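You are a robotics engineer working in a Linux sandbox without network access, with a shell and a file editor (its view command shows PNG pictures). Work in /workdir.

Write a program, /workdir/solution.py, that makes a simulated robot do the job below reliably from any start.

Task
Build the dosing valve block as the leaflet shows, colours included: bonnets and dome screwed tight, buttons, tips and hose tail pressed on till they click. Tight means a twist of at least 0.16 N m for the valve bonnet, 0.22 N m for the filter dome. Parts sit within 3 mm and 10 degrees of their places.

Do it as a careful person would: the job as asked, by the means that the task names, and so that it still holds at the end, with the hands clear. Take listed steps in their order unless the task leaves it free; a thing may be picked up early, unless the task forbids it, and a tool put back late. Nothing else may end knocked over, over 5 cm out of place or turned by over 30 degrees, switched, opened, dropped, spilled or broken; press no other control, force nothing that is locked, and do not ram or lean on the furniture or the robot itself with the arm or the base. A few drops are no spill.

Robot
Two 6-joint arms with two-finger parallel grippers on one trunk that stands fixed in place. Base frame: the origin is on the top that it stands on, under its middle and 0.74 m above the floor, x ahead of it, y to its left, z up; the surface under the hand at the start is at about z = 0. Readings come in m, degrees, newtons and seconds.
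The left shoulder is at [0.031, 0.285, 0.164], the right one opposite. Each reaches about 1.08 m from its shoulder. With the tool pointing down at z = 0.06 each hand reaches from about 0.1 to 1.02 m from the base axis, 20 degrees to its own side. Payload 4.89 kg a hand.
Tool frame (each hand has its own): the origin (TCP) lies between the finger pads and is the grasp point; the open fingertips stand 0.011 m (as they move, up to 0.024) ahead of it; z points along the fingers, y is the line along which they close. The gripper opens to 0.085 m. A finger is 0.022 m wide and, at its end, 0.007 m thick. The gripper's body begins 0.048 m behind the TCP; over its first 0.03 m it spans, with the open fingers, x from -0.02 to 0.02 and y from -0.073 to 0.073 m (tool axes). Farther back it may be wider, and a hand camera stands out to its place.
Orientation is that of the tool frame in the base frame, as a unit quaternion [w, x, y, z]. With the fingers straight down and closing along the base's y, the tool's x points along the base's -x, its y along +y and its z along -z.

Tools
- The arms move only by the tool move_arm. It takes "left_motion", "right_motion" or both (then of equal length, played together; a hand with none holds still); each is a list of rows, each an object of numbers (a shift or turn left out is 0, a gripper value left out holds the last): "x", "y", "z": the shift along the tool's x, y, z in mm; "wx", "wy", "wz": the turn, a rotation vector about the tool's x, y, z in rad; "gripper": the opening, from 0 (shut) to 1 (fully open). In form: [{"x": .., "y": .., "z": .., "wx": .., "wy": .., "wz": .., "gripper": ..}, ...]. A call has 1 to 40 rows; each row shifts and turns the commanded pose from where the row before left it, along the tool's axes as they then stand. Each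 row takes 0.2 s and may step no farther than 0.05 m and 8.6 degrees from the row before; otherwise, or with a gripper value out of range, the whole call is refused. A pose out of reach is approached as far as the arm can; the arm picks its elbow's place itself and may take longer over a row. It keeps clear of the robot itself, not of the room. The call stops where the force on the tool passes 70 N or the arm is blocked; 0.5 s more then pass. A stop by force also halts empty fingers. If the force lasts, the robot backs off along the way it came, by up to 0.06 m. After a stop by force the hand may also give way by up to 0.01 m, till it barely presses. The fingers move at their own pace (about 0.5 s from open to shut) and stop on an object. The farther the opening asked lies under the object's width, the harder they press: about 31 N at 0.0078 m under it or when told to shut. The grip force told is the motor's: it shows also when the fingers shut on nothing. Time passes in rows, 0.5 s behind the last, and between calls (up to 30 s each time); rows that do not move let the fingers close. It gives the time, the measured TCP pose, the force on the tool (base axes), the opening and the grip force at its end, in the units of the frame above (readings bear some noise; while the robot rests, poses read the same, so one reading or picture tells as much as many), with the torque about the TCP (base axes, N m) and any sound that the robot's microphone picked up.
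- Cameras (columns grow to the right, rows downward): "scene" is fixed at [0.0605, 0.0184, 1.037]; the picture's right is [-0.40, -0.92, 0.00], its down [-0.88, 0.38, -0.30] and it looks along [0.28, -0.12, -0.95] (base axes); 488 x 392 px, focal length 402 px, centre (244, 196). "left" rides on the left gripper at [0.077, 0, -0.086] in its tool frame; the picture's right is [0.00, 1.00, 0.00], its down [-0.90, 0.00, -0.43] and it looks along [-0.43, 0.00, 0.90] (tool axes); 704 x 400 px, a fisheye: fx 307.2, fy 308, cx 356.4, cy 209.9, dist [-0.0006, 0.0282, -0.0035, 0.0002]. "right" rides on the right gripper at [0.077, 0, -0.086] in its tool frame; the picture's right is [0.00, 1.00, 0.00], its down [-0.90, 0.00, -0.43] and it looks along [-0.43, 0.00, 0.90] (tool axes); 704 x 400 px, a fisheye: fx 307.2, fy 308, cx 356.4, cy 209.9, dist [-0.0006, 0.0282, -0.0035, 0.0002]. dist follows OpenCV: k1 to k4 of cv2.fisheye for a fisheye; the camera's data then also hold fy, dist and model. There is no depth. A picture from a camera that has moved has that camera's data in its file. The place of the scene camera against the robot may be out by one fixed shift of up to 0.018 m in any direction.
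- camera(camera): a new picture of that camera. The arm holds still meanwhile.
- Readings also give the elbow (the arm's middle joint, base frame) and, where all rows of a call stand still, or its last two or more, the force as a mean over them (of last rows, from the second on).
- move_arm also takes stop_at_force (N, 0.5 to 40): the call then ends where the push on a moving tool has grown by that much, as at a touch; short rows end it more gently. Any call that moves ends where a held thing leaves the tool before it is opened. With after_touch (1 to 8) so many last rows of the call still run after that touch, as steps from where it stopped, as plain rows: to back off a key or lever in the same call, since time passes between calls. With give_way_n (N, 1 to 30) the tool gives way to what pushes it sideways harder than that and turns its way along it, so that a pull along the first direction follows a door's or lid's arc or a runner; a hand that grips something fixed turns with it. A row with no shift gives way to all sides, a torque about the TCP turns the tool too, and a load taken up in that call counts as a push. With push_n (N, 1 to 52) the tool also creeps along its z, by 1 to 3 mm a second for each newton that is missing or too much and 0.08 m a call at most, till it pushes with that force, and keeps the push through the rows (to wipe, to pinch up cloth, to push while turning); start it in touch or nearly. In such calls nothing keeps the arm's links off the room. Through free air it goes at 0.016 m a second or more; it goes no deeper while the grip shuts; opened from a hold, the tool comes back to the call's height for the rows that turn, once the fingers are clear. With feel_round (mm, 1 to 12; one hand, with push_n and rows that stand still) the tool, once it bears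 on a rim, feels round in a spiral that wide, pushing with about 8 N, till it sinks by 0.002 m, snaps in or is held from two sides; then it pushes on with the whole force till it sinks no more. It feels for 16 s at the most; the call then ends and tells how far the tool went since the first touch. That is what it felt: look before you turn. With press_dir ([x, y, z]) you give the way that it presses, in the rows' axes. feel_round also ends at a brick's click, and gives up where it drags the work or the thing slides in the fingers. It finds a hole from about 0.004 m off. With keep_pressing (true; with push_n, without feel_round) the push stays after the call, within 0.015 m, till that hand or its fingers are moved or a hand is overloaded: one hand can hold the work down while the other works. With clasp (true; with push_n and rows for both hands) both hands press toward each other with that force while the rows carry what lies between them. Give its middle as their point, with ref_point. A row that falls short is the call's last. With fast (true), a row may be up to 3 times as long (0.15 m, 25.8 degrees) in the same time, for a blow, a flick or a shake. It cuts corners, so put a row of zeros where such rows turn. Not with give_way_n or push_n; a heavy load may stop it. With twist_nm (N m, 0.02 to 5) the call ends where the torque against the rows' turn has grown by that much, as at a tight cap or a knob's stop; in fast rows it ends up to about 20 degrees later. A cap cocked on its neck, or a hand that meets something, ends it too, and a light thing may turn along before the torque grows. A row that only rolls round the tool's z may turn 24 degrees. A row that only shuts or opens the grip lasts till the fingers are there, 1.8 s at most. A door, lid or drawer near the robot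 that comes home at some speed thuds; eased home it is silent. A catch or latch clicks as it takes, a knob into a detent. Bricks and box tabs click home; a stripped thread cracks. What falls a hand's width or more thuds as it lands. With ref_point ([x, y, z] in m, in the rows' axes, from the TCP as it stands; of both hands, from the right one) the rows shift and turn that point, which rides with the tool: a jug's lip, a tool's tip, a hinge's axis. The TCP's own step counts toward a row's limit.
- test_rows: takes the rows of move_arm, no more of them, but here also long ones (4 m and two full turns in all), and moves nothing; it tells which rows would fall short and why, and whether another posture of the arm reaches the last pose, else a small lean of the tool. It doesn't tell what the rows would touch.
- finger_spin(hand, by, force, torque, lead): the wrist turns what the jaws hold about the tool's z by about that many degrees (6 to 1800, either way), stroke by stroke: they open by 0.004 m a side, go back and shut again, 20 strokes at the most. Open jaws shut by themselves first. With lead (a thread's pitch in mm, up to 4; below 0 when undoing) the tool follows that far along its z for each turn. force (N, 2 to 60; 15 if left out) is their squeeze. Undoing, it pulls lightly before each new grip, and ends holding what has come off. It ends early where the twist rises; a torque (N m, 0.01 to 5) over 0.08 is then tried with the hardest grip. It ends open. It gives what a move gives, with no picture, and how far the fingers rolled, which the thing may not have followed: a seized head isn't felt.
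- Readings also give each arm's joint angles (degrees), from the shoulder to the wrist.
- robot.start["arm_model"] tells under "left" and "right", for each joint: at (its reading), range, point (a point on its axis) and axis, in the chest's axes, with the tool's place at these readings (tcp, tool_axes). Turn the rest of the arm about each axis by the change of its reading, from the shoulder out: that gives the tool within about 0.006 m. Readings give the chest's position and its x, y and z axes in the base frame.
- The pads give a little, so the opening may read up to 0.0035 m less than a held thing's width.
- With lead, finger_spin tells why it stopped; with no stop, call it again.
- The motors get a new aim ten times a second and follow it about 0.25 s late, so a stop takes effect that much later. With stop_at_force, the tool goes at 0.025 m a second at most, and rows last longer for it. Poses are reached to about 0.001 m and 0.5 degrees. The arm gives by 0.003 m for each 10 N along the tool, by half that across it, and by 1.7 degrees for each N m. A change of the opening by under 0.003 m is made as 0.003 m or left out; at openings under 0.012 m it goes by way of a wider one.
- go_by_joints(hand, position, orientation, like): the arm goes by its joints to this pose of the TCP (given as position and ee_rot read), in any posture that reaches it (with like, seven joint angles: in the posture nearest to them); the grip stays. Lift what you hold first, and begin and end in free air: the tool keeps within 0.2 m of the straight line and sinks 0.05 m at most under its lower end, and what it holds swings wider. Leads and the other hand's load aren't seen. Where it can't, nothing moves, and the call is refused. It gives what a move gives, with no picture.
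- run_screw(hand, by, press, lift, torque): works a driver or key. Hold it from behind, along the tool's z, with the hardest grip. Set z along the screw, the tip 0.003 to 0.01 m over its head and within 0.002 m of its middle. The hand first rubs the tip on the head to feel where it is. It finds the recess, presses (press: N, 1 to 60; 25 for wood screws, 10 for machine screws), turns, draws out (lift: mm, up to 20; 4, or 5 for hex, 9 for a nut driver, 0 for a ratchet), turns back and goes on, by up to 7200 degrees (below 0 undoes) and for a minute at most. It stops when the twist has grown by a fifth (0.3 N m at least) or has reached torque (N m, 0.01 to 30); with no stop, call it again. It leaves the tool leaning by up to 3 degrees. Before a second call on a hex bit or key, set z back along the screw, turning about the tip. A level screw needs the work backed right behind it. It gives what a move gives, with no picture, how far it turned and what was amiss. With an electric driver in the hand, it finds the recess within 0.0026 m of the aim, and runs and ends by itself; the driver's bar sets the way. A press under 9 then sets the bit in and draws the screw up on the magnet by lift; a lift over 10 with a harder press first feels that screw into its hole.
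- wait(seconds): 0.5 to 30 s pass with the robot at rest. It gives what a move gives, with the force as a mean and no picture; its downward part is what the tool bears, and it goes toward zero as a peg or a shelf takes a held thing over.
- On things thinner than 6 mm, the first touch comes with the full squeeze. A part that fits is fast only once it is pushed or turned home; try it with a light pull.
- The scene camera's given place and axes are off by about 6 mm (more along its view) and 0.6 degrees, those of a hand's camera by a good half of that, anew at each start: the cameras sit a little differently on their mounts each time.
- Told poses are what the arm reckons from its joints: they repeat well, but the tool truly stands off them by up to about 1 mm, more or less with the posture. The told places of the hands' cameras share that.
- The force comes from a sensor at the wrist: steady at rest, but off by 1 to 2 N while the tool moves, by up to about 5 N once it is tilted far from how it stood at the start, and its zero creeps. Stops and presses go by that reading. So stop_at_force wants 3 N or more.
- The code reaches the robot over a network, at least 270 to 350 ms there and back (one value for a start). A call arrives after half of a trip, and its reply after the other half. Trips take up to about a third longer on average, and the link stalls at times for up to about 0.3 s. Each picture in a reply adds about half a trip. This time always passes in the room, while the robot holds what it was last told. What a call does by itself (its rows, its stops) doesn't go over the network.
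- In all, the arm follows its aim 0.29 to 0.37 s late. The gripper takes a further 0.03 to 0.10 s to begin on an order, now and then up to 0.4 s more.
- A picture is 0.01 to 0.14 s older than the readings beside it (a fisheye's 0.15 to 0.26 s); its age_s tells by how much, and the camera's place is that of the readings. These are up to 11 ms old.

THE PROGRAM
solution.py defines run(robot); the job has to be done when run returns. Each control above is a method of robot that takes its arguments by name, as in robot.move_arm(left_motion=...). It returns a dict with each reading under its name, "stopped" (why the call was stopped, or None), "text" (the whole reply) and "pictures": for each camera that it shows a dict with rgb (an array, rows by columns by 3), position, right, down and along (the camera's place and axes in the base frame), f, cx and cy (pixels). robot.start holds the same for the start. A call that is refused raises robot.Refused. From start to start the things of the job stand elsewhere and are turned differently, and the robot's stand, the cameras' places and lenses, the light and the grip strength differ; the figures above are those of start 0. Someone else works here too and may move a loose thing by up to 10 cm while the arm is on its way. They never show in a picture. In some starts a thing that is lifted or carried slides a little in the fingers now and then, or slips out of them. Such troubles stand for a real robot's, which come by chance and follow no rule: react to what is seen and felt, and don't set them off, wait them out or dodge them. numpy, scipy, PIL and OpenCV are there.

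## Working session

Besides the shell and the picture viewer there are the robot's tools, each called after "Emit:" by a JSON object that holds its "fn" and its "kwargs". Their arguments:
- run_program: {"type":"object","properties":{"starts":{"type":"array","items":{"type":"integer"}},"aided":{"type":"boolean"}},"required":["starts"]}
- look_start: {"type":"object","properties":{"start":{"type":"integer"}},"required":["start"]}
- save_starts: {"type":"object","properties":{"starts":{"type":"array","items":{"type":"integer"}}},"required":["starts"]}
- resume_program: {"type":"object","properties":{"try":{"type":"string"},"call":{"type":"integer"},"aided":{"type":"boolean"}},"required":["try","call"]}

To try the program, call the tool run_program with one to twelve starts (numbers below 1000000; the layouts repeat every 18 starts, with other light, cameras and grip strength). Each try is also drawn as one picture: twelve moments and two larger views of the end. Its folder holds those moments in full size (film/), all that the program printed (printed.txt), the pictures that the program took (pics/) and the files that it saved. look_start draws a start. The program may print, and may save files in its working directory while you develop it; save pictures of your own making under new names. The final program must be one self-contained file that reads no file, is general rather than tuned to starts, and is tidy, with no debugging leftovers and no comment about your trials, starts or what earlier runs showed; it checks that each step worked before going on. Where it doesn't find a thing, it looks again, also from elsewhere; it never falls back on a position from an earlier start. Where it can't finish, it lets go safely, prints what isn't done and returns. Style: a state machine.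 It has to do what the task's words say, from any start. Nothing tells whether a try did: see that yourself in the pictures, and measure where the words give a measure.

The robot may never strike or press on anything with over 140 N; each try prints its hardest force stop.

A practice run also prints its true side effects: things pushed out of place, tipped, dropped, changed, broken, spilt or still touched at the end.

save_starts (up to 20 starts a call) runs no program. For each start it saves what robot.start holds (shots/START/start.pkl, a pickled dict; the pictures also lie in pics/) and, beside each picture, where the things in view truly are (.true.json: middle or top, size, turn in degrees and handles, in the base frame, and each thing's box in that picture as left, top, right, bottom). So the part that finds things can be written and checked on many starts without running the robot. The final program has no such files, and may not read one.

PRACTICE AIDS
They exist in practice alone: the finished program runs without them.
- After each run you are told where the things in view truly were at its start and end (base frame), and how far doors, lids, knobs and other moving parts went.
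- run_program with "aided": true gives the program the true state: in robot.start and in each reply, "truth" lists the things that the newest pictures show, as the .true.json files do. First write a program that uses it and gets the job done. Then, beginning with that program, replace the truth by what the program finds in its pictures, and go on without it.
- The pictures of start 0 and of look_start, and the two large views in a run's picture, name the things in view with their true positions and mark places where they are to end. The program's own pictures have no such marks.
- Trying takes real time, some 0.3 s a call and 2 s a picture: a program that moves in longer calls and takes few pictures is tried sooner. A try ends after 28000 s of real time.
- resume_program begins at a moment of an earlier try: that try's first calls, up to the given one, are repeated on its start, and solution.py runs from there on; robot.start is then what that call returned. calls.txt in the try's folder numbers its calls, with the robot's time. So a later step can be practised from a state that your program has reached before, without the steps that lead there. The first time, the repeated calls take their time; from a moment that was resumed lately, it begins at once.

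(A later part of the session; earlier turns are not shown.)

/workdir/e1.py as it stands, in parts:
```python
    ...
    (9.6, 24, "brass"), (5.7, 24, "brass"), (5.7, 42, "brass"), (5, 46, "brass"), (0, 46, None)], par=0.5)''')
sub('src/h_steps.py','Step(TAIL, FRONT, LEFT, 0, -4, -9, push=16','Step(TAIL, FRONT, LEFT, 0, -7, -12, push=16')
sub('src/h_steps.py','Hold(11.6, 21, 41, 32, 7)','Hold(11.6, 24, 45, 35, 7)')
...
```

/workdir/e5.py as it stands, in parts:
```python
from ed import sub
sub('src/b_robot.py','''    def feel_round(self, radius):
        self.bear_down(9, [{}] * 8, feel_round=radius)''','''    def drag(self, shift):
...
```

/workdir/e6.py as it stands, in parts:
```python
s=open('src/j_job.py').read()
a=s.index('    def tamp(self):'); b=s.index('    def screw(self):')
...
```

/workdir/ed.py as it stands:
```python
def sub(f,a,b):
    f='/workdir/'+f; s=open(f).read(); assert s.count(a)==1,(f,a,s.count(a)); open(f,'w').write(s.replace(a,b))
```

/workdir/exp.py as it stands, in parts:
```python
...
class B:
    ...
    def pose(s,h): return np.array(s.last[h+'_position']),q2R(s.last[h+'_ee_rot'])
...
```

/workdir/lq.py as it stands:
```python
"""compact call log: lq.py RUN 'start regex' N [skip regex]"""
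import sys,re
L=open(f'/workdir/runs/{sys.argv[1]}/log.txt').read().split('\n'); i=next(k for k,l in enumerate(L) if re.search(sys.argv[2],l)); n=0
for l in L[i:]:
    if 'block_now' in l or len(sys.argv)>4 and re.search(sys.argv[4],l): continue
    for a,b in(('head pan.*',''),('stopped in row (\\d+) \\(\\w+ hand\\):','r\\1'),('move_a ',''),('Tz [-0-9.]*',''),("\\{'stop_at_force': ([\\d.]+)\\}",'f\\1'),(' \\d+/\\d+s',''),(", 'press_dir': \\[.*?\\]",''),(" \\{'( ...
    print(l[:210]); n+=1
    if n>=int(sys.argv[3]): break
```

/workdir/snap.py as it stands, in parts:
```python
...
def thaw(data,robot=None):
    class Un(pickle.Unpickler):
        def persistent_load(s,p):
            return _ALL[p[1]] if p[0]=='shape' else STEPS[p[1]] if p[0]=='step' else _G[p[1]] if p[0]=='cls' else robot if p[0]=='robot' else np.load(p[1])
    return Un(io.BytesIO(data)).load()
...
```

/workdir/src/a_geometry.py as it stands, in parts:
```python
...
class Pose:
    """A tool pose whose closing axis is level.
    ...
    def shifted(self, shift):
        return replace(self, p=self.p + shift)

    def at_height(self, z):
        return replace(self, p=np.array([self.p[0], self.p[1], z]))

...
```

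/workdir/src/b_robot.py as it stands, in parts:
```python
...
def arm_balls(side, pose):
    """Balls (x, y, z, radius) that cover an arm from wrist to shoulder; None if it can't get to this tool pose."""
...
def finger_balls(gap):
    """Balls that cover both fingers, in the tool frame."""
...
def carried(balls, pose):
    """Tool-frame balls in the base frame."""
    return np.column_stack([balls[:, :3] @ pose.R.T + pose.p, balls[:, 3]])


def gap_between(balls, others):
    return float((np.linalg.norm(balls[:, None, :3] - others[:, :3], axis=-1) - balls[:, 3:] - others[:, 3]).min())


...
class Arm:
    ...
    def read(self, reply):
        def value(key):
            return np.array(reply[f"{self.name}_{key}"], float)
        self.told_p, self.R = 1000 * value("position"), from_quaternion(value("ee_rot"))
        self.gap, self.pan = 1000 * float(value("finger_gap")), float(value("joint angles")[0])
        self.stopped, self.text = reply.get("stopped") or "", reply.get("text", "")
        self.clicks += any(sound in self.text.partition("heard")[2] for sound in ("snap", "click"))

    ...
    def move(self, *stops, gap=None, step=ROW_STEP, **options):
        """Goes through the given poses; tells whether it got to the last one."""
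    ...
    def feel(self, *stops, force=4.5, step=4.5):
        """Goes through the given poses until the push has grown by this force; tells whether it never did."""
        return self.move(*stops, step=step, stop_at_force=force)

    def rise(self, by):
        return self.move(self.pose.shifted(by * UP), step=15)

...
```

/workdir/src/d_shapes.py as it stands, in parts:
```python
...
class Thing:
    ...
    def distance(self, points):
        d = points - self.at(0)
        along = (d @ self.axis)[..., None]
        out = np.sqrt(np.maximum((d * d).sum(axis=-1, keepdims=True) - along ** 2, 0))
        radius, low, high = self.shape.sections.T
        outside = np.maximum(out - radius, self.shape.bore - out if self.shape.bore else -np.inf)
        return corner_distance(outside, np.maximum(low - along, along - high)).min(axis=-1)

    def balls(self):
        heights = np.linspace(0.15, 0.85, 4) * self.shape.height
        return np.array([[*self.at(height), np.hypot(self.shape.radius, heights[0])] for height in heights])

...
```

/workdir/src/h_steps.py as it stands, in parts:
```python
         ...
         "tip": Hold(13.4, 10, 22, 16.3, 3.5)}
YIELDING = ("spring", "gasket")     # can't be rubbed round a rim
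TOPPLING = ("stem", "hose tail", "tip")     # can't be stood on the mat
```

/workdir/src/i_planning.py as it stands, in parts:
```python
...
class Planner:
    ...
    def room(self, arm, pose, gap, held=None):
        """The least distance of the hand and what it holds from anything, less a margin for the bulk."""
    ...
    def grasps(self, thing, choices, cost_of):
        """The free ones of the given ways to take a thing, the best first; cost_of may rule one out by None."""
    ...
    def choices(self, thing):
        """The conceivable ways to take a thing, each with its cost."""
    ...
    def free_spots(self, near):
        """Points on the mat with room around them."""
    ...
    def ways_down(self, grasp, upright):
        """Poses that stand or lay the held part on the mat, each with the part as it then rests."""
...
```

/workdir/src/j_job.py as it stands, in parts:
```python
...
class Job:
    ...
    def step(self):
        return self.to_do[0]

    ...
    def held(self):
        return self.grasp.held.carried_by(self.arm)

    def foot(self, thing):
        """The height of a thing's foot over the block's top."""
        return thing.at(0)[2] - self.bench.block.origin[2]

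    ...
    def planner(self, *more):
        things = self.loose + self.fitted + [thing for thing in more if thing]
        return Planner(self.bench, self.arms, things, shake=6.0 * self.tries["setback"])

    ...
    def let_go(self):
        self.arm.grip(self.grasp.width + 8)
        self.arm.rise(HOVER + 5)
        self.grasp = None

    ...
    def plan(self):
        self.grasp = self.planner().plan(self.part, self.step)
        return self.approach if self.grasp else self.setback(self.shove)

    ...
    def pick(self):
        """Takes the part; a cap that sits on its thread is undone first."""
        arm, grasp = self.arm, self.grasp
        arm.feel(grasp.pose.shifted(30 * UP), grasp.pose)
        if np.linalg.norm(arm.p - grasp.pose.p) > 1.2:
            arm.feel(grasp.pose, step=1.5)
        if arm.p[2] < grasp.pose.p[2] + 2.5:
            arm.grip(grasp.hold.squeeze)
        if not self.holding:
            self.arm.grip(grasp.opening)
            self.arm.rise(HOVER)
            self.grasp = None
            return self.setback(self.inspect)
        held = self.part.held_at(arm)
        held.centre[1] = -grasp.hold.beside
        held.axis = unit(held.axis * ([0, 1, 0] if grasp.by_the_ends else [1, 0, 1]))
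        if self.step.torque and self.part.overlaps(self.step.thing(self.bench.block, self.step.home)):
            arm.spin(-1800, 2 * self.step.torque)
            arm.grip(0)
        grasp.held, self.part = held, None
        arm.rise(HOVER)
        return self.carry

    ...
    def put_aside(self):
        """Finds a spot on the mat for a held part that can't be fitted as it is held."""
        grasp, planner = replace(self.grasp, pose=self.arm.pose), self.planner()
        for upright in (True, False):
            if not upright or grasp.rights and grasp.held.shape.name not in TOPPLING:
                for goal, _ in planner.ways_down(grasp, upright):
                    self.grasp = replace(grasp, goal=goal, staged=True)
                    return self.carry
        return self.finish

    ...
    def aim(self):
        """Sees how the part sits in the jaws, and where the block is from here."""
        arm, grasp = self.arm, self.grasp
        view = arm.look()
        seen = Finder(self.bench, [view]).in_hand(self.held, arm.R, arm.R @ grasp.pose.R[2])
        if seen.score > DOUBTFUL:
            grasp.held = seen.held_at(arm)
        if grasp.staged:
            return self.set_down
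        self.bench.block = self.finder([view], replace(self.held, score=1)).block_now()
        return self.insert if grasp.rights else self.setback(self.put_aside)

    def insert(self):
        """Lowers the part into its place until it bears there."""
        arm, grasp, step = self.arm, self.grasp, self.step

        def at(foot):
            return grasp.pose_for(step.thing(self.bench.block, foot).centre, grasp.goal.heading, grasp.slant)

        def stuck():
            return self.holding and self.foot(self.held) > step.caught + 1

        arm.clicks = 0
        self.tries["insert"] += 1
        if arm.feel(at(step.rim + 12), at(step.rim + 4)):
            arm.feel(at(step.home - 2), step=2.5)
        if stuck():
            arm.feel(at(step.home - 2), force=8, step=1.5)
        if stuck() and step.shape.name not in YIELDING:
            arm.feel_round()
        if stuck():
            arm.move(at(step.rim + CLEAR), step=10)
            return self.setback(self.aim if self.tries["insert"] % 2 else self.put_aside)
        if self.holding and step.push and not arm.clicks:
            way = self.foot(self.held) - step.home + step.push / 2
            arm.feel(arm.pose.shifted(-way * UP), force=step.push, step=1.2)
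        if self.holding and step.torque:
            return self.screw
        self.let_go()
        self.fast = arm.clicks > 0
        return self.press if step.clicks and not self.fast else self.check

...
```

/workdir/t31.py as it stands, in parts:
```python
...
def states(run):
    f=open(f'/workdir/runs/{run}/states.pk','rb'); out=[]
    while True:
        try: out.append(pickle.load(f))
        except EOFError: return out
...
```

Emit:
{"fn": "resume_program", "kwargs": {"try": "022_start50", "call": 115, "aided": true}}

```text
start 50: the program ran to its end; ended at 281 s after 36 calls; force stops 0; side effects: none; picture: runs/024_start50/film.png
truly, at the start (base frame, m): valve seat middle [0.305, 0.115, 0.016], turned -90.0 degrees; blue valve stem middle [0.529, 0.151, 0.036], turned 79.0 degrees; valve spring middle [0.368, 0.126, 0.019], turned -114.0 degrees; white nozzle middle [0.537, 0.193, 0.018], turned -99.0 degrees; valve seat middle [0.25, -0.103, 0.016], turned 55.0 degrees; red valve stem middle [0.465, -0.305, 0.045], turned -90.0 degrees; valve spring middle [0.465, -0.375, 0.019], turned -90.0 degrees; black nozzle middle [0.385, -0.305, 0.027], turned -90.0 degrees; inlet filter middle [0.152, -0.201, 0.021], turned 78.0 degrees; bowl gasket middle [0.255, -0.165, 0.019], turned -90.0 degrees; valve bonnet middle [0.428, 0.106, 0.028], turned -37.0 degrees; blue valve button middle [0.275, 0.205, 0.017], turned -90.0 degrees; yellow metering tip middle [0.255, 0.045, 0.026], turned -90.0 degrees; valve bonnet middle [0.365, -0.395, 0.035], turned -90.0 degrees; red valve button middle [0.275, -0.395, 0.017], turned -90.0 degrees; purple metering tip middle [0.183, -0.267, 0.007], turned -65.0 degrees
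truly, at the end (base frame, m): valve seat middle [0.305, 0.115, 0.016], turned -90.0 degrees; blue valve stem middle [0.529, 0.151, 0.036], turned 79.0 degrees; valve spring middle [0.368, 0.126, 0.019], turned -114.0 degrees; white nozzle middle [0.537, 0.193, 0.018], turned -99.0 degrees; valve seat middle [0.25, -0.103, 0.016], turned 55.0 degrees; red valve stem middle [0.465, -0.305, 0.045], turned -90.0 degrees; inlet filter middle [0.152, -0.201, 0.021], turned 78.0 degrees; bowl gasket middle [0.425, -0.005, 0.046], turned -18.0 degrees; valve bonnet middle [0.428, 0.105, 0.028], turned -37.0 degrees; blue valve button middle [0.275, 0.205, 0.017], turned -90.0 degrees; yellow metering tip middle [0.255, 0.045, 0.026], turned -90.0 degrees; red valve button middle [0.275, -0.395, 0.017], turned -90.0 degrees; purple metering tip middle [0.183, -0.267, 0.007], turned -65.0 degrees; filter dome middle [0.435, 0.255, 0.037], turned -90.0 degrees; hose tail middle [0.255, -0.035, 0.032], turned -90.0 degrees; valve block middle [0.405, -0.095, 0.035], turned -90.0 degrees
done 1 t279 cpu3 0:check 0:check
```

```bash
cd /workdir && python3 lq.py 024_start50 resumed 60 'pic|g 8[45]' | cut -c1-180
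```

```text
resumed ('015_start50', 51, 0) choose
[([417.0, -9.0, 59.0], 42, [37.0, 81.0])]
== check gasket (left) 
 in_place gasket (left) [-6.8 -3.9 12.5] lean 40.7 s1.28 snug 0.62 
== check gasket (left)
 in_place gasket (left) [-7. -3.7 13. ] lean 41.1 s1.28 snug 0.53 
== unhook gasket (left)
#66 r [415.7 -10.1 104.3] F [0.7 0.1 -0.1] g 0.0/32 
#67 r [415.9 -9.8 85.3] F [0.1 0. 0.2] g 0.0/32 f4.5 
 GT [([418.0, -9.0, 59.0], 40, [37.0, 80.0])]
#69 r [429.3 -3. 85.1] F [0.4 -0.8 -1.4] g 0.0/31 f3 r23 TOUCH 
 GT [([425.0, -6.0, 58.0], 18, [47.0, 70.0])]
#71 r [422.5 -6.5 99.1] F [1. -0.1 0.3] g 0.0/32 
#72 r [424. -5.7 99. ] F [0.7 -0.2 -0.2] g 22.9/0 
#73 r [424.5 -5. 85. ] F [0. 0.8 2.6] g 22.9/0 f9 
 GT [([425.0, -5.0, 46.0], 0, [43.0, 48.0])]
#75 r [428.7 -2.6 84.9] F [-1.9 -0.6 3.8] g 23.2/2 {'push_n': 4} 
 GT [([425.0, -5.0, 46.0], 0, [43.0, 48.0])]
#77 r [429.4 -2.5 118.5] F [0.3 -0.3 -1. ] g 22.9/0 
== check gasket (left)
 in_place gasket (left) [0.1 0.2 0.1] lean 2.5 s1.19 snug 0.58 
[([425.0, -5.0, 46.0], 0, [43.0, 48.0])]
```

```bash
cd /workdir && cat > e7.py <<'E'
from ed import sub
sub('src/b_robot.py','''    def rise(self, by):''','''    def hit(self, pose):
        """Comes down on a pose again and again, until it stands closer to it than the arm usually gets."""
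        for _ in range(8):
            if np.linalg.norm((self.p - pose.p)[:2]) < 0.35:
                break
            self.move(pose.shifted(2.5 * UP), pose)

    def rise(self, by):''')
sub('src/j_job.py','''        held.centre[1] = -grasp.hold.beside
''','''        held.centre[1] = -grasp.hold.beside
        if held.shape is GASKET:        # it centres itself on the pad inside it
            held.centre[0] = 0
''')
sub('src/j_job.py','''        if seen.score > DOUBTFUL:
            grasp.held''','''        if seen.score > DOUBTFUL and seen.shape is not GASKET:
            grasp.held''')
sub('src/j_job.py','''            arm.feel(at(step.home - 2), step=2.5)
        if stuck():
            arm.feel(at(step.home - 2), force=8''','''            arm.feel(at(step.home - 2), step=2.5)
        if step.shape is GASKET:        # a fingertip has met the boss; the ring is dropped over it from here
            arm.hit(at(self.foot(self.held) + 0.3))
            self.let_go()
            return self.check
        if stuck():
            arm.feel(at(step.home - 2), force=8''')
sub('src/j_job.py','if stuck() and step.shape.name not in YIELDING:','if stuck() and step.shape is not SPRING:')
sub('src/h_steps.py','''YIELDING = ("spring", "gasket")     # can't be rubbed round a rim
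''','')
sub('src/j_job.py','''        for upright in (True, False):
            if not upright or grasp.rights and grasp.held.shape.name not in TOPPLING:
                for goal, _ in planner.ways_down(grasp, upright):
                    self.grasp = replace(grasp, goal=goal, staged=True)
                    return self.carry
''','''        for upright in (True, False) if grasp.rights and grasp.held.shape.name not in TOPPLING else (False, True):
            for goal, _ in planner.ways_down(grasp, upright):
                self.grasp = replace(grasp, goal=goal, staged=True)
                return self.carry
''')
E
python3 e7.py; python3 lq.py 015_start49 'choose purple tip' 90 'pic|g 8[45]' | cut -c1-170
```

```text
== choose purple tip (right) 
== inspect purple tip (right) 
 examine purple tip [128.6 -316.9 6.9] l91.0 h-165 s1.37 snug 0.53 n3 
== plan purple tip (right) 
 left [138.8 -314.2 22.5] h15 t60.0 open 20 > [196.6 -365.6 31.2] h0 t61.0 STAGED 
== approach purple tip (right) 
#445 TEST left hand would fall short: row 3, 4 (row 3: the arm would meet the other arm; short by 0.037 m and 3.0 degrees; no clear posture reaches the last pose from her
== plan purple tip (right)
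 NO PLAN 
== shove purple tip (right)
#447 r [145.5 -315.9 79.4] F [-1.8 -0.9 0.3] g 0.0/23 
#449 r [146.1 -315.6 34.2] F [-1.6 -1.1 0.2] g 0.0/24 f4.5 
#450 r [135.6 -305.6 35. ] F [-1. -1.4 3.4] g 0.0/23 f4.5 r7 TOUCH 
#451 r [135.3 -305.8 79.3] F [-1.6 -1. -0.4] g 0.0/24 
== inspect purple tip (right)
 examine purple tip [125. -312.1 7.1] l92.9 h-166 s1.23 snug 0.58 n3 
== plan purple tip (right)
 NO PLAN 
== shove purple tip (right)
#462 r [142.4 -311.5 79.3] F [-1. -0.5 0.2] g 0.0/26 
#464 r [141.3 -311.8 34.3] F [-1.6 -0.8 0.1] g 0.0/26 f4.5 
#465 r [117.6 -287.2 35. ] F [-1.3 -1.4 -0.1] g 0.0/26 f4.5 
#466 r [118.2 -286.8 79.1] F [-1.7 -1. -0.1] g 0.0/26 
== inspect purple tip (right)
 examine purple tip [111.5 -306. 7. ] l91.3 h-151 s1.21 snug 0.67 n3 
== plan purple tip (right)
 NO PLAN 
== shove purple tip (right)
#477 r [137.6 -281.5 75.1] F [-0.6 -0.2 1.3] g 0.0/24 
#479 r [136.6 -281.7 29.9] F [-0.8 -0.1 1.5] g 0.0/24 f4.5 
#480 r [106.3 -298.4 29.6] F [-0.8 -0.1 1.7] g 0.0/24 f4.5 
#481 r [106.4 -298. 74.2] F [-0.8 0. 1.2] g 0.0/24 
== inspect purple tip (right)
#488 TEST right hand would fall short: row 5 (row 5: the arm would meet the robot's body; short by 0.205 m and 0.0 degrees; no clear posture reaches the last pose from he
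 examine purple tip [87.8 -313.6 6.9] l88.5 h178 s1.29 snug 0.67 n3 
== plan purple tip (right)
 NO PLAN 
== shove purple tip (right)
#492 TEST right hand would fall short: row 3 (row 3: the arm would meet the robot's body; short by 0.129 m and 0.0 degrees; another posture of the arm reaches the last po
#494 r [120.9 -298.4 71. ] F [-1.2 0.2 1.5] g 0.0/26 
#496 r [121.2 -299.2 25.8] F [-1.3 -0.4 2.2] g 0.0/26 f4.5 
#497 r [87. -297.5 26.2] F [-0.3 0.5 1.8] g 0.0/26 f4.5 
#498 r [87.4 -297. 70.5] F [-1. -0.4 0.5] g 0.0/26 
== inspect purple tip (right)
#507 TEST right hand would fall short: row 1, 2, 3, 4, 5 (row 1: the arm would meet the robot's body; short by 0.152 m and 0.0 degrees; no clear posture reaches the last 
 examine purple tip [68.6 -316. 7. ] l89.6 h168 s1.23 snug 0.61 n3 
== plan purple tip (right)
 NO PLAN 
== shove purple tip (right)
#512 r [101.9 -304.7 70.9] F [-1.3 -0.4 1.7] g 0.0/23 stops so far: 1
#514 r [101.5 -305.1 26.3] F [-0.9 -0.1 2. ] g 0.0/23 f4.5 stops so far: 1
#515 r [68.1 -298.3 25.9] F [-0.7 -0.4 1.6] g 0.0/23 f4.5 stops so far: 1
#516 r [68. -298.4 68.8] F [-0.9 -0.4 1.2] g 0.0/23 stops so far: 1
== inspect purple tip (right)
 examine purple tip [61.8 -322.4 7.4] l90.9 h163 s1.28 snug 0.61 n3 
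== plan purple tip (right)
 NO PLAN 
== shove purple tip (right)
#526 TEST right hand would fall short: row 1, 2, 3 (row 1: the arm would meet the robot's body; short by 0.134 m and 0.0 degrees; no clear posture reaches the last pose f
#528 r [82.7 -298.8 70.9] F [-2.1 -1.4 -0.2] g 0.0/24 stops so far: 1
#530 r [82.5 -299.5 26. ] F [-1.6 -1.4 0.1] g 0.0/25 f4.5 stops so far: 1
#531 r [61.4 -305. 26.4] F [-2. -1.2 0.2] g 0.0/25 f4.5 r10 TOUCH stops so far: 1
#532 r [61.1 -305.3 32.9] F [-1.8 -1.3 -0.4] g 0.0/24 right hand out of reach, approached as far as the arm can: row 1 (row 1: the arm would meet the robot's body; short 
== inspect purple tip (right)
#533 TEST right hand would fall short: row 1, 2, 3 (row 1: the arm would meet the robot's body; short by 0.06 m and 0.0 degrees; another posture of the arm reaches the la
#534 TEST right hand would fall short: row 1, 2 (row 1: the arm would meet the robot's body; short by 0.017 m and 0.0 degrees; another posture of the arm reaches the last
#535 TEST right hand would fall short: row 1, 2, 3 (row 1: the arm would meet the robot's body; short by 0.185 m and 0.0 degrees; another posture of the arm reaches the l
#536 TEST right hand would fall short: row 1, 2, 3, 4 (row 1: the arm would meet the robot's body; short by 0.235 m and 0.0 degrees; another posture of the arm reaches th
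#537 TEST right hand would fall short: row 1, 2, 3 (row 1: the arm would meet the robot's body; short by 0.213 m and 0.0 degrees; another posture of the arm reaches the l
#538 TEST right hand would fall short: row 1, 2, 3, 4 (row 1: the arm would meet the robot's body; short by 0.083 m and 0.0 degrees; another posture of the arm reaches th
 examine None 
== choose purple tip (right)
== search purple tip (right)
#539 TEST right hand would fall short: row 1, 2, 3 (row 1: the arm would meet the robot's body; short by 0.276 m and 0.0 degrees; another posture of the arm reaches the l
#540 TEST right hand would fall short: row 1, 2, 3 (row 1: the arm would meet the robot's body; short by 0.258 m and 0.0 degrees; another posture of the arm reaches the l
#541 TEST right hand would fall short: row 1, 2, 3, 4 (row 1: the arm would meet the robot's body; short by 0.343 m and 0.0 degrees; another posture of the arm reaches th
Traceback (most recent call last):
 File "solution.py", line 35, in run
 sb=job.tries['setback']; t0=time.process_time(); state=state()
 ~~~~~^^
 File "SRC", line 1745, in search
 File "solution.py", line 12, in g
 t0=time.process_time(); r=f(s,*a,**k); log(' ',name,fmt(s,a,r),' return r
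 ~^^^^^^^^^^
 File "SRC", line 1134, in survey
 File "SRC", line 783, in clutter
AttributeError: 'float' object has no attribute 'clip'
```

```bash
cd /workdir && export OMP_NUM_THREADS=1; grep -E '^#(50[6-9]|51[01]|445) ' runs/015_start49/log.txt | cut -c1-420; grep -m2 'purple tip \[' runs/015_start49/log.txt | cut -c1-100; cat t20.py; grep -h "would meet" runs/01[25]_*/log.txt | sed -E 's/.*TEST (\w+) hand.*would meet ([a-z '"'"']*);.*/\1 \2/' | cut -c1-60 | sort | uniq -c
```

```text
#445 TEST left hand would fall short: row 3, 4 (row 3: the arm would meet the other arm; short by 0.037 m and 3.0 degrees; no clear posture reaches the last pose from here)
#506 pic 96 17 inspect
#507 TEST right hand would fall short: row 1, 2, 3, 4, 5 (row 1: the arm would meet the robot's body; short by 0.152 m and 0.0 degrees; no clear posture reaches the last pose from here; it does with the tool turned by [-7.0, 0.0, 13.0] degrees about the base axes)
#509 2762/1267s move_a r [  78.3 -284.6   31.5] F [-1.  -0.2  1.7] Tz 0.25 g 85.3/0   stops so far: 1
#510 pic 97 17 inspect
      purple tip [ 128.  -317.3    6.9] l90.7 h-165 s0.95
    examine purple tip [ 128.6 -316.9    6.9] l91.0 h-165 s1.37 snug 0.53 n3 cpu4.1
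from pf import *
import collections
W=collections.Counter(s.shape for s in STEPS); nm=lambda s:s.paint+' '+s.name
class FA:
    def __init__(s,name,cam): s.name=name; s.side=1 if name=='left' else -1; s.rest=s.pose=Pose(A(480,500*s.side,360),25*s.side); s.camera=cam; s.parked=False; s.bars=lambda p:False
def world(k):
    run=f'006_start{k}'; cams,vs,b,lf=ready(run); S=[v for v in vs if v.tag=='survey']; lf=find_leaflet([v for v in S if v.eye[0]>300],b); be=Bench(b,lf); be.find_props(S)
    f=f'runs/{run}/found.pk'
    if not os.path.exists(f+'3'): pickle.dump([(SHAPES.index(t.shape),t.centre,t.axis,t.score) for t in Finder(be,S).survey(W,[])],open(f+'3','wb'))
    return be,[FA(h,cams[h]) for h in('right','left')],[Thing(SHAPES[i],c,a,s) for i,c,a,s in pickle.load(open(f+'3','rb'))]
if __name__=='__main__':
  for k in sys.argv[1:]:
    be,arms,loose=world(k); placed=[]; out=[]; t00=time.time()
    for st in STEPS:
        t=[x for x in loose if x.shape is st.shape][0]; loose.remove(t)
        if t.shape is SPRING and t.axis[2]<0: t.axis=-t.axis
        if t.shape is SPRING: t=resting(SPRING,A(*t.centre[:2],be.ground(t.centre)),UP)
        t.centre[2]=max(t.centre[2],resting(t.shape,A(*t.centre[:2],be.ground(t.centre)),t.axis).centre[2])
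        for it in range(3):
            t0=time.time(); P=Planner(be,arms,loose+placed); g=P.plan(t,st)
            if not g: out.append(f'NONE {st} {t.centre.round()} {t.axis}'); break
            a=g.arm; hov=g.pose.shifted(45*UP); a.pose=a.rest; r1=Planner(be,arms,loose+placed+[t]).route(a,hov,g.opening); a.pose=g.pose; r2=P.route(a,g.goal.shifted(UP*(10 if g.staged else st.rim-st.caught+CLEAR)),g.width,g.held)
            if t.lean>8 or abs(g.pose.tilt)>12 or g.goal.heading or not r1 or not r2 or g.opening-g.width<10 or time.time()-t0>3: out.append('%s %s l%.0f h%.0f t%.0f o%.0f>%s h%.0f t%.0f r%s%s %.0fs'%(st.shape.name,a.name[0],t.lean,g.pose.heading,g.pose.tilt,g.opening-g.width,'S' if g.staged else '',g.goal.heading,g.goal.tilt,r1 and len(r1),r2 and len(r2),time.time()-t0))
            if not g.staged: break
            t=g.held.carried_by(g.goal)
        placed.append(st.thing(be.block,st.home))
    print(k,'%.0fs'%(time.time()-t00),' | '.join(out),flush=True)
      1 #532 2831/1311s move_a r [  61.1 -305.3   32.9] F [-1.8 -1.3
      3 left the other arm
      1 left the robot's body
     15 right the robot's body
```

```bash
cd /workdir && export OMP_NUM_THREADS=1; grep -E '^#(49[89]|50[0-9]) ' runs/015_start49/log.txt | cut -c1-200; for f in runs/01[25]_*/log.txt; do grep -m1 -H 'stops so far' $f | cut -c1-250; done; grep -i -E 'force|stop' runs/015_start49/printed.txt | head; ls runs/015_start49 | grep -v pkl | grep -v npy; grep -E '^(50[5-9]|510) ' runs/015_start49/calls.txt
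```

```text
#498 2743/1254s move_a r [  87.4 -297.    70.5] F [-1.  -0.4  0.5] Tz 0.22 g 0.0/26   
#500 2745/1255s move_a r [  87.3 -297.4  103. ] F [-0.7 -0.2  2. ] Tz 0.22 g 85.3/0  stopped in row 3 (right hand): the arm was blocked (arm near the robot's body) stops so far: 1
#502 2748/1258s move_a r [  78.6 -284.    31.1] F [-0.7 -0.1  1.8] Tz 0.20 g 85.3/0   stops so far: 1
#503 pic 95 17 inspect
#505 2754/1262s move_a r [  44.2 -281.4   62.4] F [-0.6 -0.5 -1.1] Tz 0.12 g 85.3/0   stops so far: 1
#506 pic 96 17 inspect
#507 TEST right hand would fall short: row 1, 2, 3, 4, 5 (row 1: the arm would meet the robot's body; short by 0.152 m and 0.0 degrees; no clear posture reaches the last pose from here; it does with t
#509 2762/1267s move_a r [  78.3 -284.6   31.5] F [-1.  -0.2  1.7] Tz 0.25 g 85.3/0   stops so far: 1
runs/015_start49/log.txt:#500 2745/1255s move_a r [  87.3 -297.4  103. ] F [-0.7 -0.2  2. ] Tz 0.22 g 85.3/0  stopped in row 3 (right hand): the arm was blocked (arm near the robot's body) stops so far: 1
calls.txt
film
film.png
log.txt
pics
printed.txt
solution.py
states.pk
505 1262.2 s move_arm
506 1262.6 s camera
507 1263.1 s test_rows
508 1263.5 s test_rows
509 1267.0 s move_arm
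510 1267.3 s camera
```

```bash
cd /workdir && export OMP_NUM_THREADS=1; cat > t56.py <<'E'
from t31 import *
exec(open('snap.py').read())
def P(p): return '%s h%.0f t%.0f'%(np.round(p.p),p.heading,p.tilt)
def jobat(run,state,prog,k=0):
    s=[s for s in states(run) if s['state']==state and s['progress']==prog][k]; print('calls',s['calls'],'pic',s['pic']); return thaw(s['job'])
if __name__=='__main__':
    job=jobat('015_start49','plan',17,1); pl=job.planner(); th=job.part; print(job.bench.block,[P(b) for a in job.arms for b in a.barred])
    ch=pl.choices(th)
    gs=list(islice(pl.grasps(th,ch,lambda g:0.5*abs(g.pose.tilt)),200)); print(len(ch),len(gs),sorted({(g.arm.name,round(g.pose.heading),g.pose.tilt,g.by_the_ends) for g in gs}))
    print([s.round() for s in islice(pl.free_spots(gs[0].pose.p),12)])
    for pose,rested in islice(pl.ways_down(gs[0],False),30):
        g=pl.plan(rested,job.step,0); print(P(pose),rested.axis.round(2),g and (g.arm.name,P(g.pose)))
E
python3 t56.py; python3 - <<'E'
import cv2,glob
im=cv2.imread(sorted(glob.glob('/workdir/runs/015_start49/film/*'))[-3]); print(im.shape); cv2.imwrite('/workdir/v/a.png',im)
E
```

```text
calls 445 pic 85
Block(origin=array([374.96, -95.02,  43.11]), heading=0.17104203807076773) ['[ 139. -314.  360.] h15 t60', '[ 139. -314.   67.] h15 t60']
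3340 0 []
(400, 640, 3)Traceback (most recent call last):
  File "/workdir/t56.py", line 10, in <module>
    print([s.round() for s in islice(pl.free_spots(gs[0].pose.p),12)])
                                                   ~~^^^
IndexError: list index out of range
```

View /workdir/v/a.png

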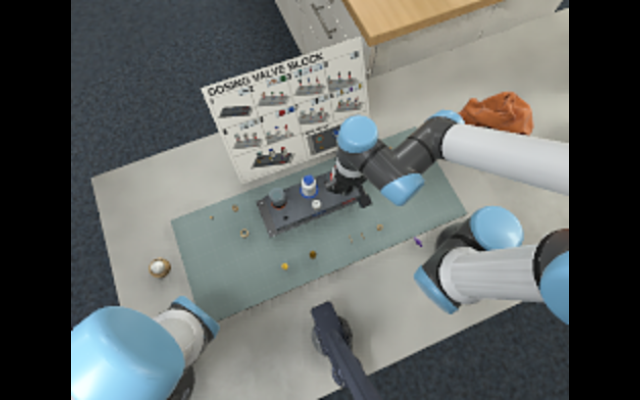

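```bash
cd /workdir && export OMP_NUM_THREADS=1; cat > t57.py <<'E'
from t56 import *
job=jobat('015_start49','plan',17,0); pl=job.planner(); th=job.part; arm=job.arms[0]
seen=set()
def why(arm,pose,gap):
    limbs=arm_balls(arm.side,pose)
    if limbs is None: return 'IK'
    hand=carried(np.vstack([finger_balls(round(gap,1)),HAND_BODY+[0,0,0,5]]),pose); balls=np.vstack([hand,limbs[:-8]+[0,0,0,10]])
    d=[(s.distance(balls[:,:3])-balls[:,3]).min() for s in pl.bench.solids]
    return 'self %.0f solid%d %.1f'%(gap_between(hand,limbs[-8:])-14,np.argmin(d),min(d))
for c,g in pl.choices(th):
    k=(round(g.pose.heading),g.pose.tilt)
    if g.arm is arm and k not in seen and g.pose.tilt%10==0: seen.add(k); print(P(g.pose),why(arm,g.pose,g.opening),'|',why(arm,g.pose.shifted(45*UP),g.opening),'|',why(arm,g.pose.at_height(190),g.opening))
for y in range(-400,-150,20):
    print(y,' '.join('%d'%min(9,sum(pl.room(arm,Pose(A(x,y,40),h,0),20)>1 for h in range(-180,180,40))) for x in range(60,260,10)))
E
python3 t57.py | cut -c1-130
```

```text
calls 442 pic 85
[ 146. -312.   23.] h-165 t-60 IK | IK | IK
[ 143. -313.   25.] h-165 t-50 IK | IK | IK
[ 140. -314.   27.] h-165 t-40 IK | IK | IK
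[ 139. -314.   27.] h-165 t-30 self -3 solid1 -1.1 | self -4 solid9 22.7 | self -16 solid9 22.7
[ 140. -314.   28.] h-165 t-20 IK | self -28 solid9 16.5 | self -21 solid9 25.1
[ 142. -313.   27.] h-165 t-10 IK | self -54 solid9 3.0 | self -30 solid9 22.3
[ 139. -314.   28.] h-165 t0 IK | IK | IK
[ 135. -315.   27.] h-165 t10 IK | IK | IK
[ 132. -316.   28.] h-165 t20 IK | IK | IK
[ 127. -317.   28.] h-165 t30 IK | IK | IK
[ 124. -318.   27.] h-165 t40 IK | IK | IK
[ 122. -319.   25.] h-165 t50 IK | IK | IK
[ 122. -319.   23.] h-165 t60 IK | IK | IK
[ 120. -319.   20.] h-165 t70 IK | IK | IK
[ 122. -319.   23.] h15 t-60 IK | IK | IK
[ 122. -319.   25.] h15 t-50 IK | IK | IK
[ 124. -318.   27.] h15 t-40 IK | IK | IK
[ 127. -317.   28.] h15 t-30 IK | IK | IK
[ 132. -316.   28.] h15 t-20 IK | IK | IK
[ 135. -315.   27.] h15 t-10 IK | IK | IK
[ 139. -314.   28.] h15 t0 IK | IK | IK
[ 142. -313.   27.] h15 t10 IK | self -78 solid9 -14.3 | self -30 solid9 22.3
[ 140. -314.   28.] h15 t20 IK | self -58 solid9 -6.0 | self -21 solid9 25.1
[ 139. -314.   27.] h15 t30 self -42 solid1 -1.1 | self -33 solid9 6.9 | self -16 solid9 22.7
[ 140. -314.   27.] h15 t40 self -17 solid1 0.3 | self -9 solid9 22.2 | self -12 solid9 22.2
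[ 143. -313.   25.] h15 t50 self 11 solid1 -0.8 | self 16 solid9 23.0 | self -8 solid9 23.0
[ 146. -312.   23.] h15 t60 self 39 solid1 -2.5 | self 38 solid9 25.6 | self -2 solid9 25.6
[ 148. -312.   20.] h15 t70 self 63 solid1 -16.8 | self 45 solid9 26.8 | self 2 solid9 26.8
[ 146. -312.   23.] h195 t-60 IK | IK | IK
[ 143. -313.   25.] h195 t-50 IK | IK | IK
[ 140. -314.   27.] h195 t-40 IK | IK | IK
[ 139. -314.   27.] h195 t-30 IK | IK | IK
[ 140. -314.   28.] h195 t-20 IK | IK | IK
[ 142. -313.   27.] h195 t-10 IK | IK | IK
[ 139. -314.   28.] h195 t0 IK | IK | IK
[ 135. -315.   27.] h195 t10 IK | IK | IK
[ 132. -316.   28.] h195 t20 IK | IK | IK
[ 127. -317.   28.] h195 t30 IK | IK | IK
[ 124. -318.   27.] h195 t40 IK | IK | IK
[ 122. -319.   25.] h195 t50 IK | IK | IK
[ 122. -319.   23.] h195 t60 IK | IK | IK
[ 120. -319.   20.] h195 t70 IK | IK | IK
[ 126. -308.   27.] h-75 t-30 IK | self 3 solid9 14.6 | self 15 solid9 14.6
[ 126. -308.   27.] h105 t30 IK | self 3 solid9 7.1 | self 15 solid9 14.6
-400 0 0 0 0 0 0 0 0 0 0 0 0 0 0 0 0 0 0 0 0
-380 0 0 0 0 0 0 0 0 0 0 0 0 0 0 0 0 0 0 0 0
-360 0 0 0 0 0 0 0 0 0 0 0 0 0 0 0 0 0 0 0 0
-340 0 0 0 0 0 0 0 0 0 0 0 0 0 0 0 0 0 0 0 0
-320 0 0 0 0 0 0 0 0 0 0 0 0 0 0 0 0 0 0 0 0
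-300 0 0 0 0 0 0 0 0 0 0 0 0 0 0 0 0 0 0 0 0
-280 0 0 0 0 0 0 0 0 0 0 0 0 0 0 0 0 0 0 0 0
-260 0 0 0 0 0 0 0 0 0 0 0 0 0 0 0 0 0 0 0 0
-240 0 0 0 0 0 0 0 0 0 0 0 0 0 0 0 0 0 0 0 8
-220 0 0 0 0 0 0 0 0 0 0 0 0 0 0 0 0 1 3 8 8
-200 0 0 0 0 0 0 0 0 0 0 0 0 0 8 6 6 7 8 8 8
-180 0 0 0 0 0 0 0 0 0 7 7 7 7 7 7 7 7 8 8 8
-160 7 7 7 7 7 7 7 7 7 7 7 7 7 7 7 7 7 7 7 7
```

```bash
cd /workdir && ls && cat cfg.py && wc -l src/*.py && ls runs | tail -20 && df -h . | tail -1
```

```text
__pycache__
aims.pk
cfg.py
dev.py
devsol.py
e1.py
e2.py
e3.py
e4.py
e5.py
e6.py
e7.py
ed.py
exp.py
fit0.py
geo.py
good_014.py
lg.py
lib.py
lq.py
mont.py
o1.txt
o2.txt
o52.txt
o53.pk
pf.py
pics
pm.py
r5.py
runs
shots
sm.py
snap.py
solution.py
src
start0
t1.py
t10.py
t11.py
t12.py
t13.py
t14.py
t15.py
t16.py
t17.py
t18.py
t19.py
t2.py
t20.py
t21.py
t22.py
t23.py
t24.py
t25.py
t26.py
t3.py
t30.py
t31.py
t32.py
t33.py
t34.py
t35.py
t36.py
t37.py
t38.py
t39.py
t4.py
t40.py
t41.py
t42.py
t43.py
t44.py
t45.py
t46.py
t47.py
t48.py
t49.py
t5.py
t50.py
t51.py
t52.py
t53.py
t54.py
t55.py
t56.py
t57.py
t6.py
t7.py
t8.py
t9.py
up.py
v
vis0.py
RESUME=('015_start50',51,0); STOP=1
def gt(R):
    r=R.camera(camera='right'); return [(np.round(1000*np.array(t['centre'])).tolist(),t.get('tilt'),np.round(1000*np.array(t['foot_top_z'])).tolist()) for t in r['truth'] if 'gasket' in t['name']]
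def BEFORE(job,R):
    arm=job.arm; arm.read(R.start); arm.adopt(); log(gt(R))
    job.loose=[t for t in job.loose if t.shape is not GASKET]
    return job.check
def AFTER(job,R): log(gt(R))
PATIENCE=5
for _n in ('drag','feel'):
    def _w(f):
        def g(s,*a,**k):
            r=f(s,*a,**k); log('      GT',gt(s.robot)); return r
        return g
    setattr(Arm,_n,_w(getattr(Arm,_n)))
  132 src/a_geometry.py
  231 src/b_robot.py
  146 src/c_camera.py
  140 src/d_shapes.py
   51 src/e_parts.py
  266 src/f_block.py
  225 src/g_finding.py
   73 src/h_steps.py
  289 src/i_planning.py
  484 src/j_job.py
 2037 total
015_start38
015_start40
015_start41
015_start42
015_start43
015_start44
015_start45
015_start46
015_start47
015_start49
015_start50
016_start50
017_start42
018_start50
019_start50
020_start50
021_start50
022_start50
023_start50
024_start50
/dev/vda        252G  8.3G   73G  11% /
```

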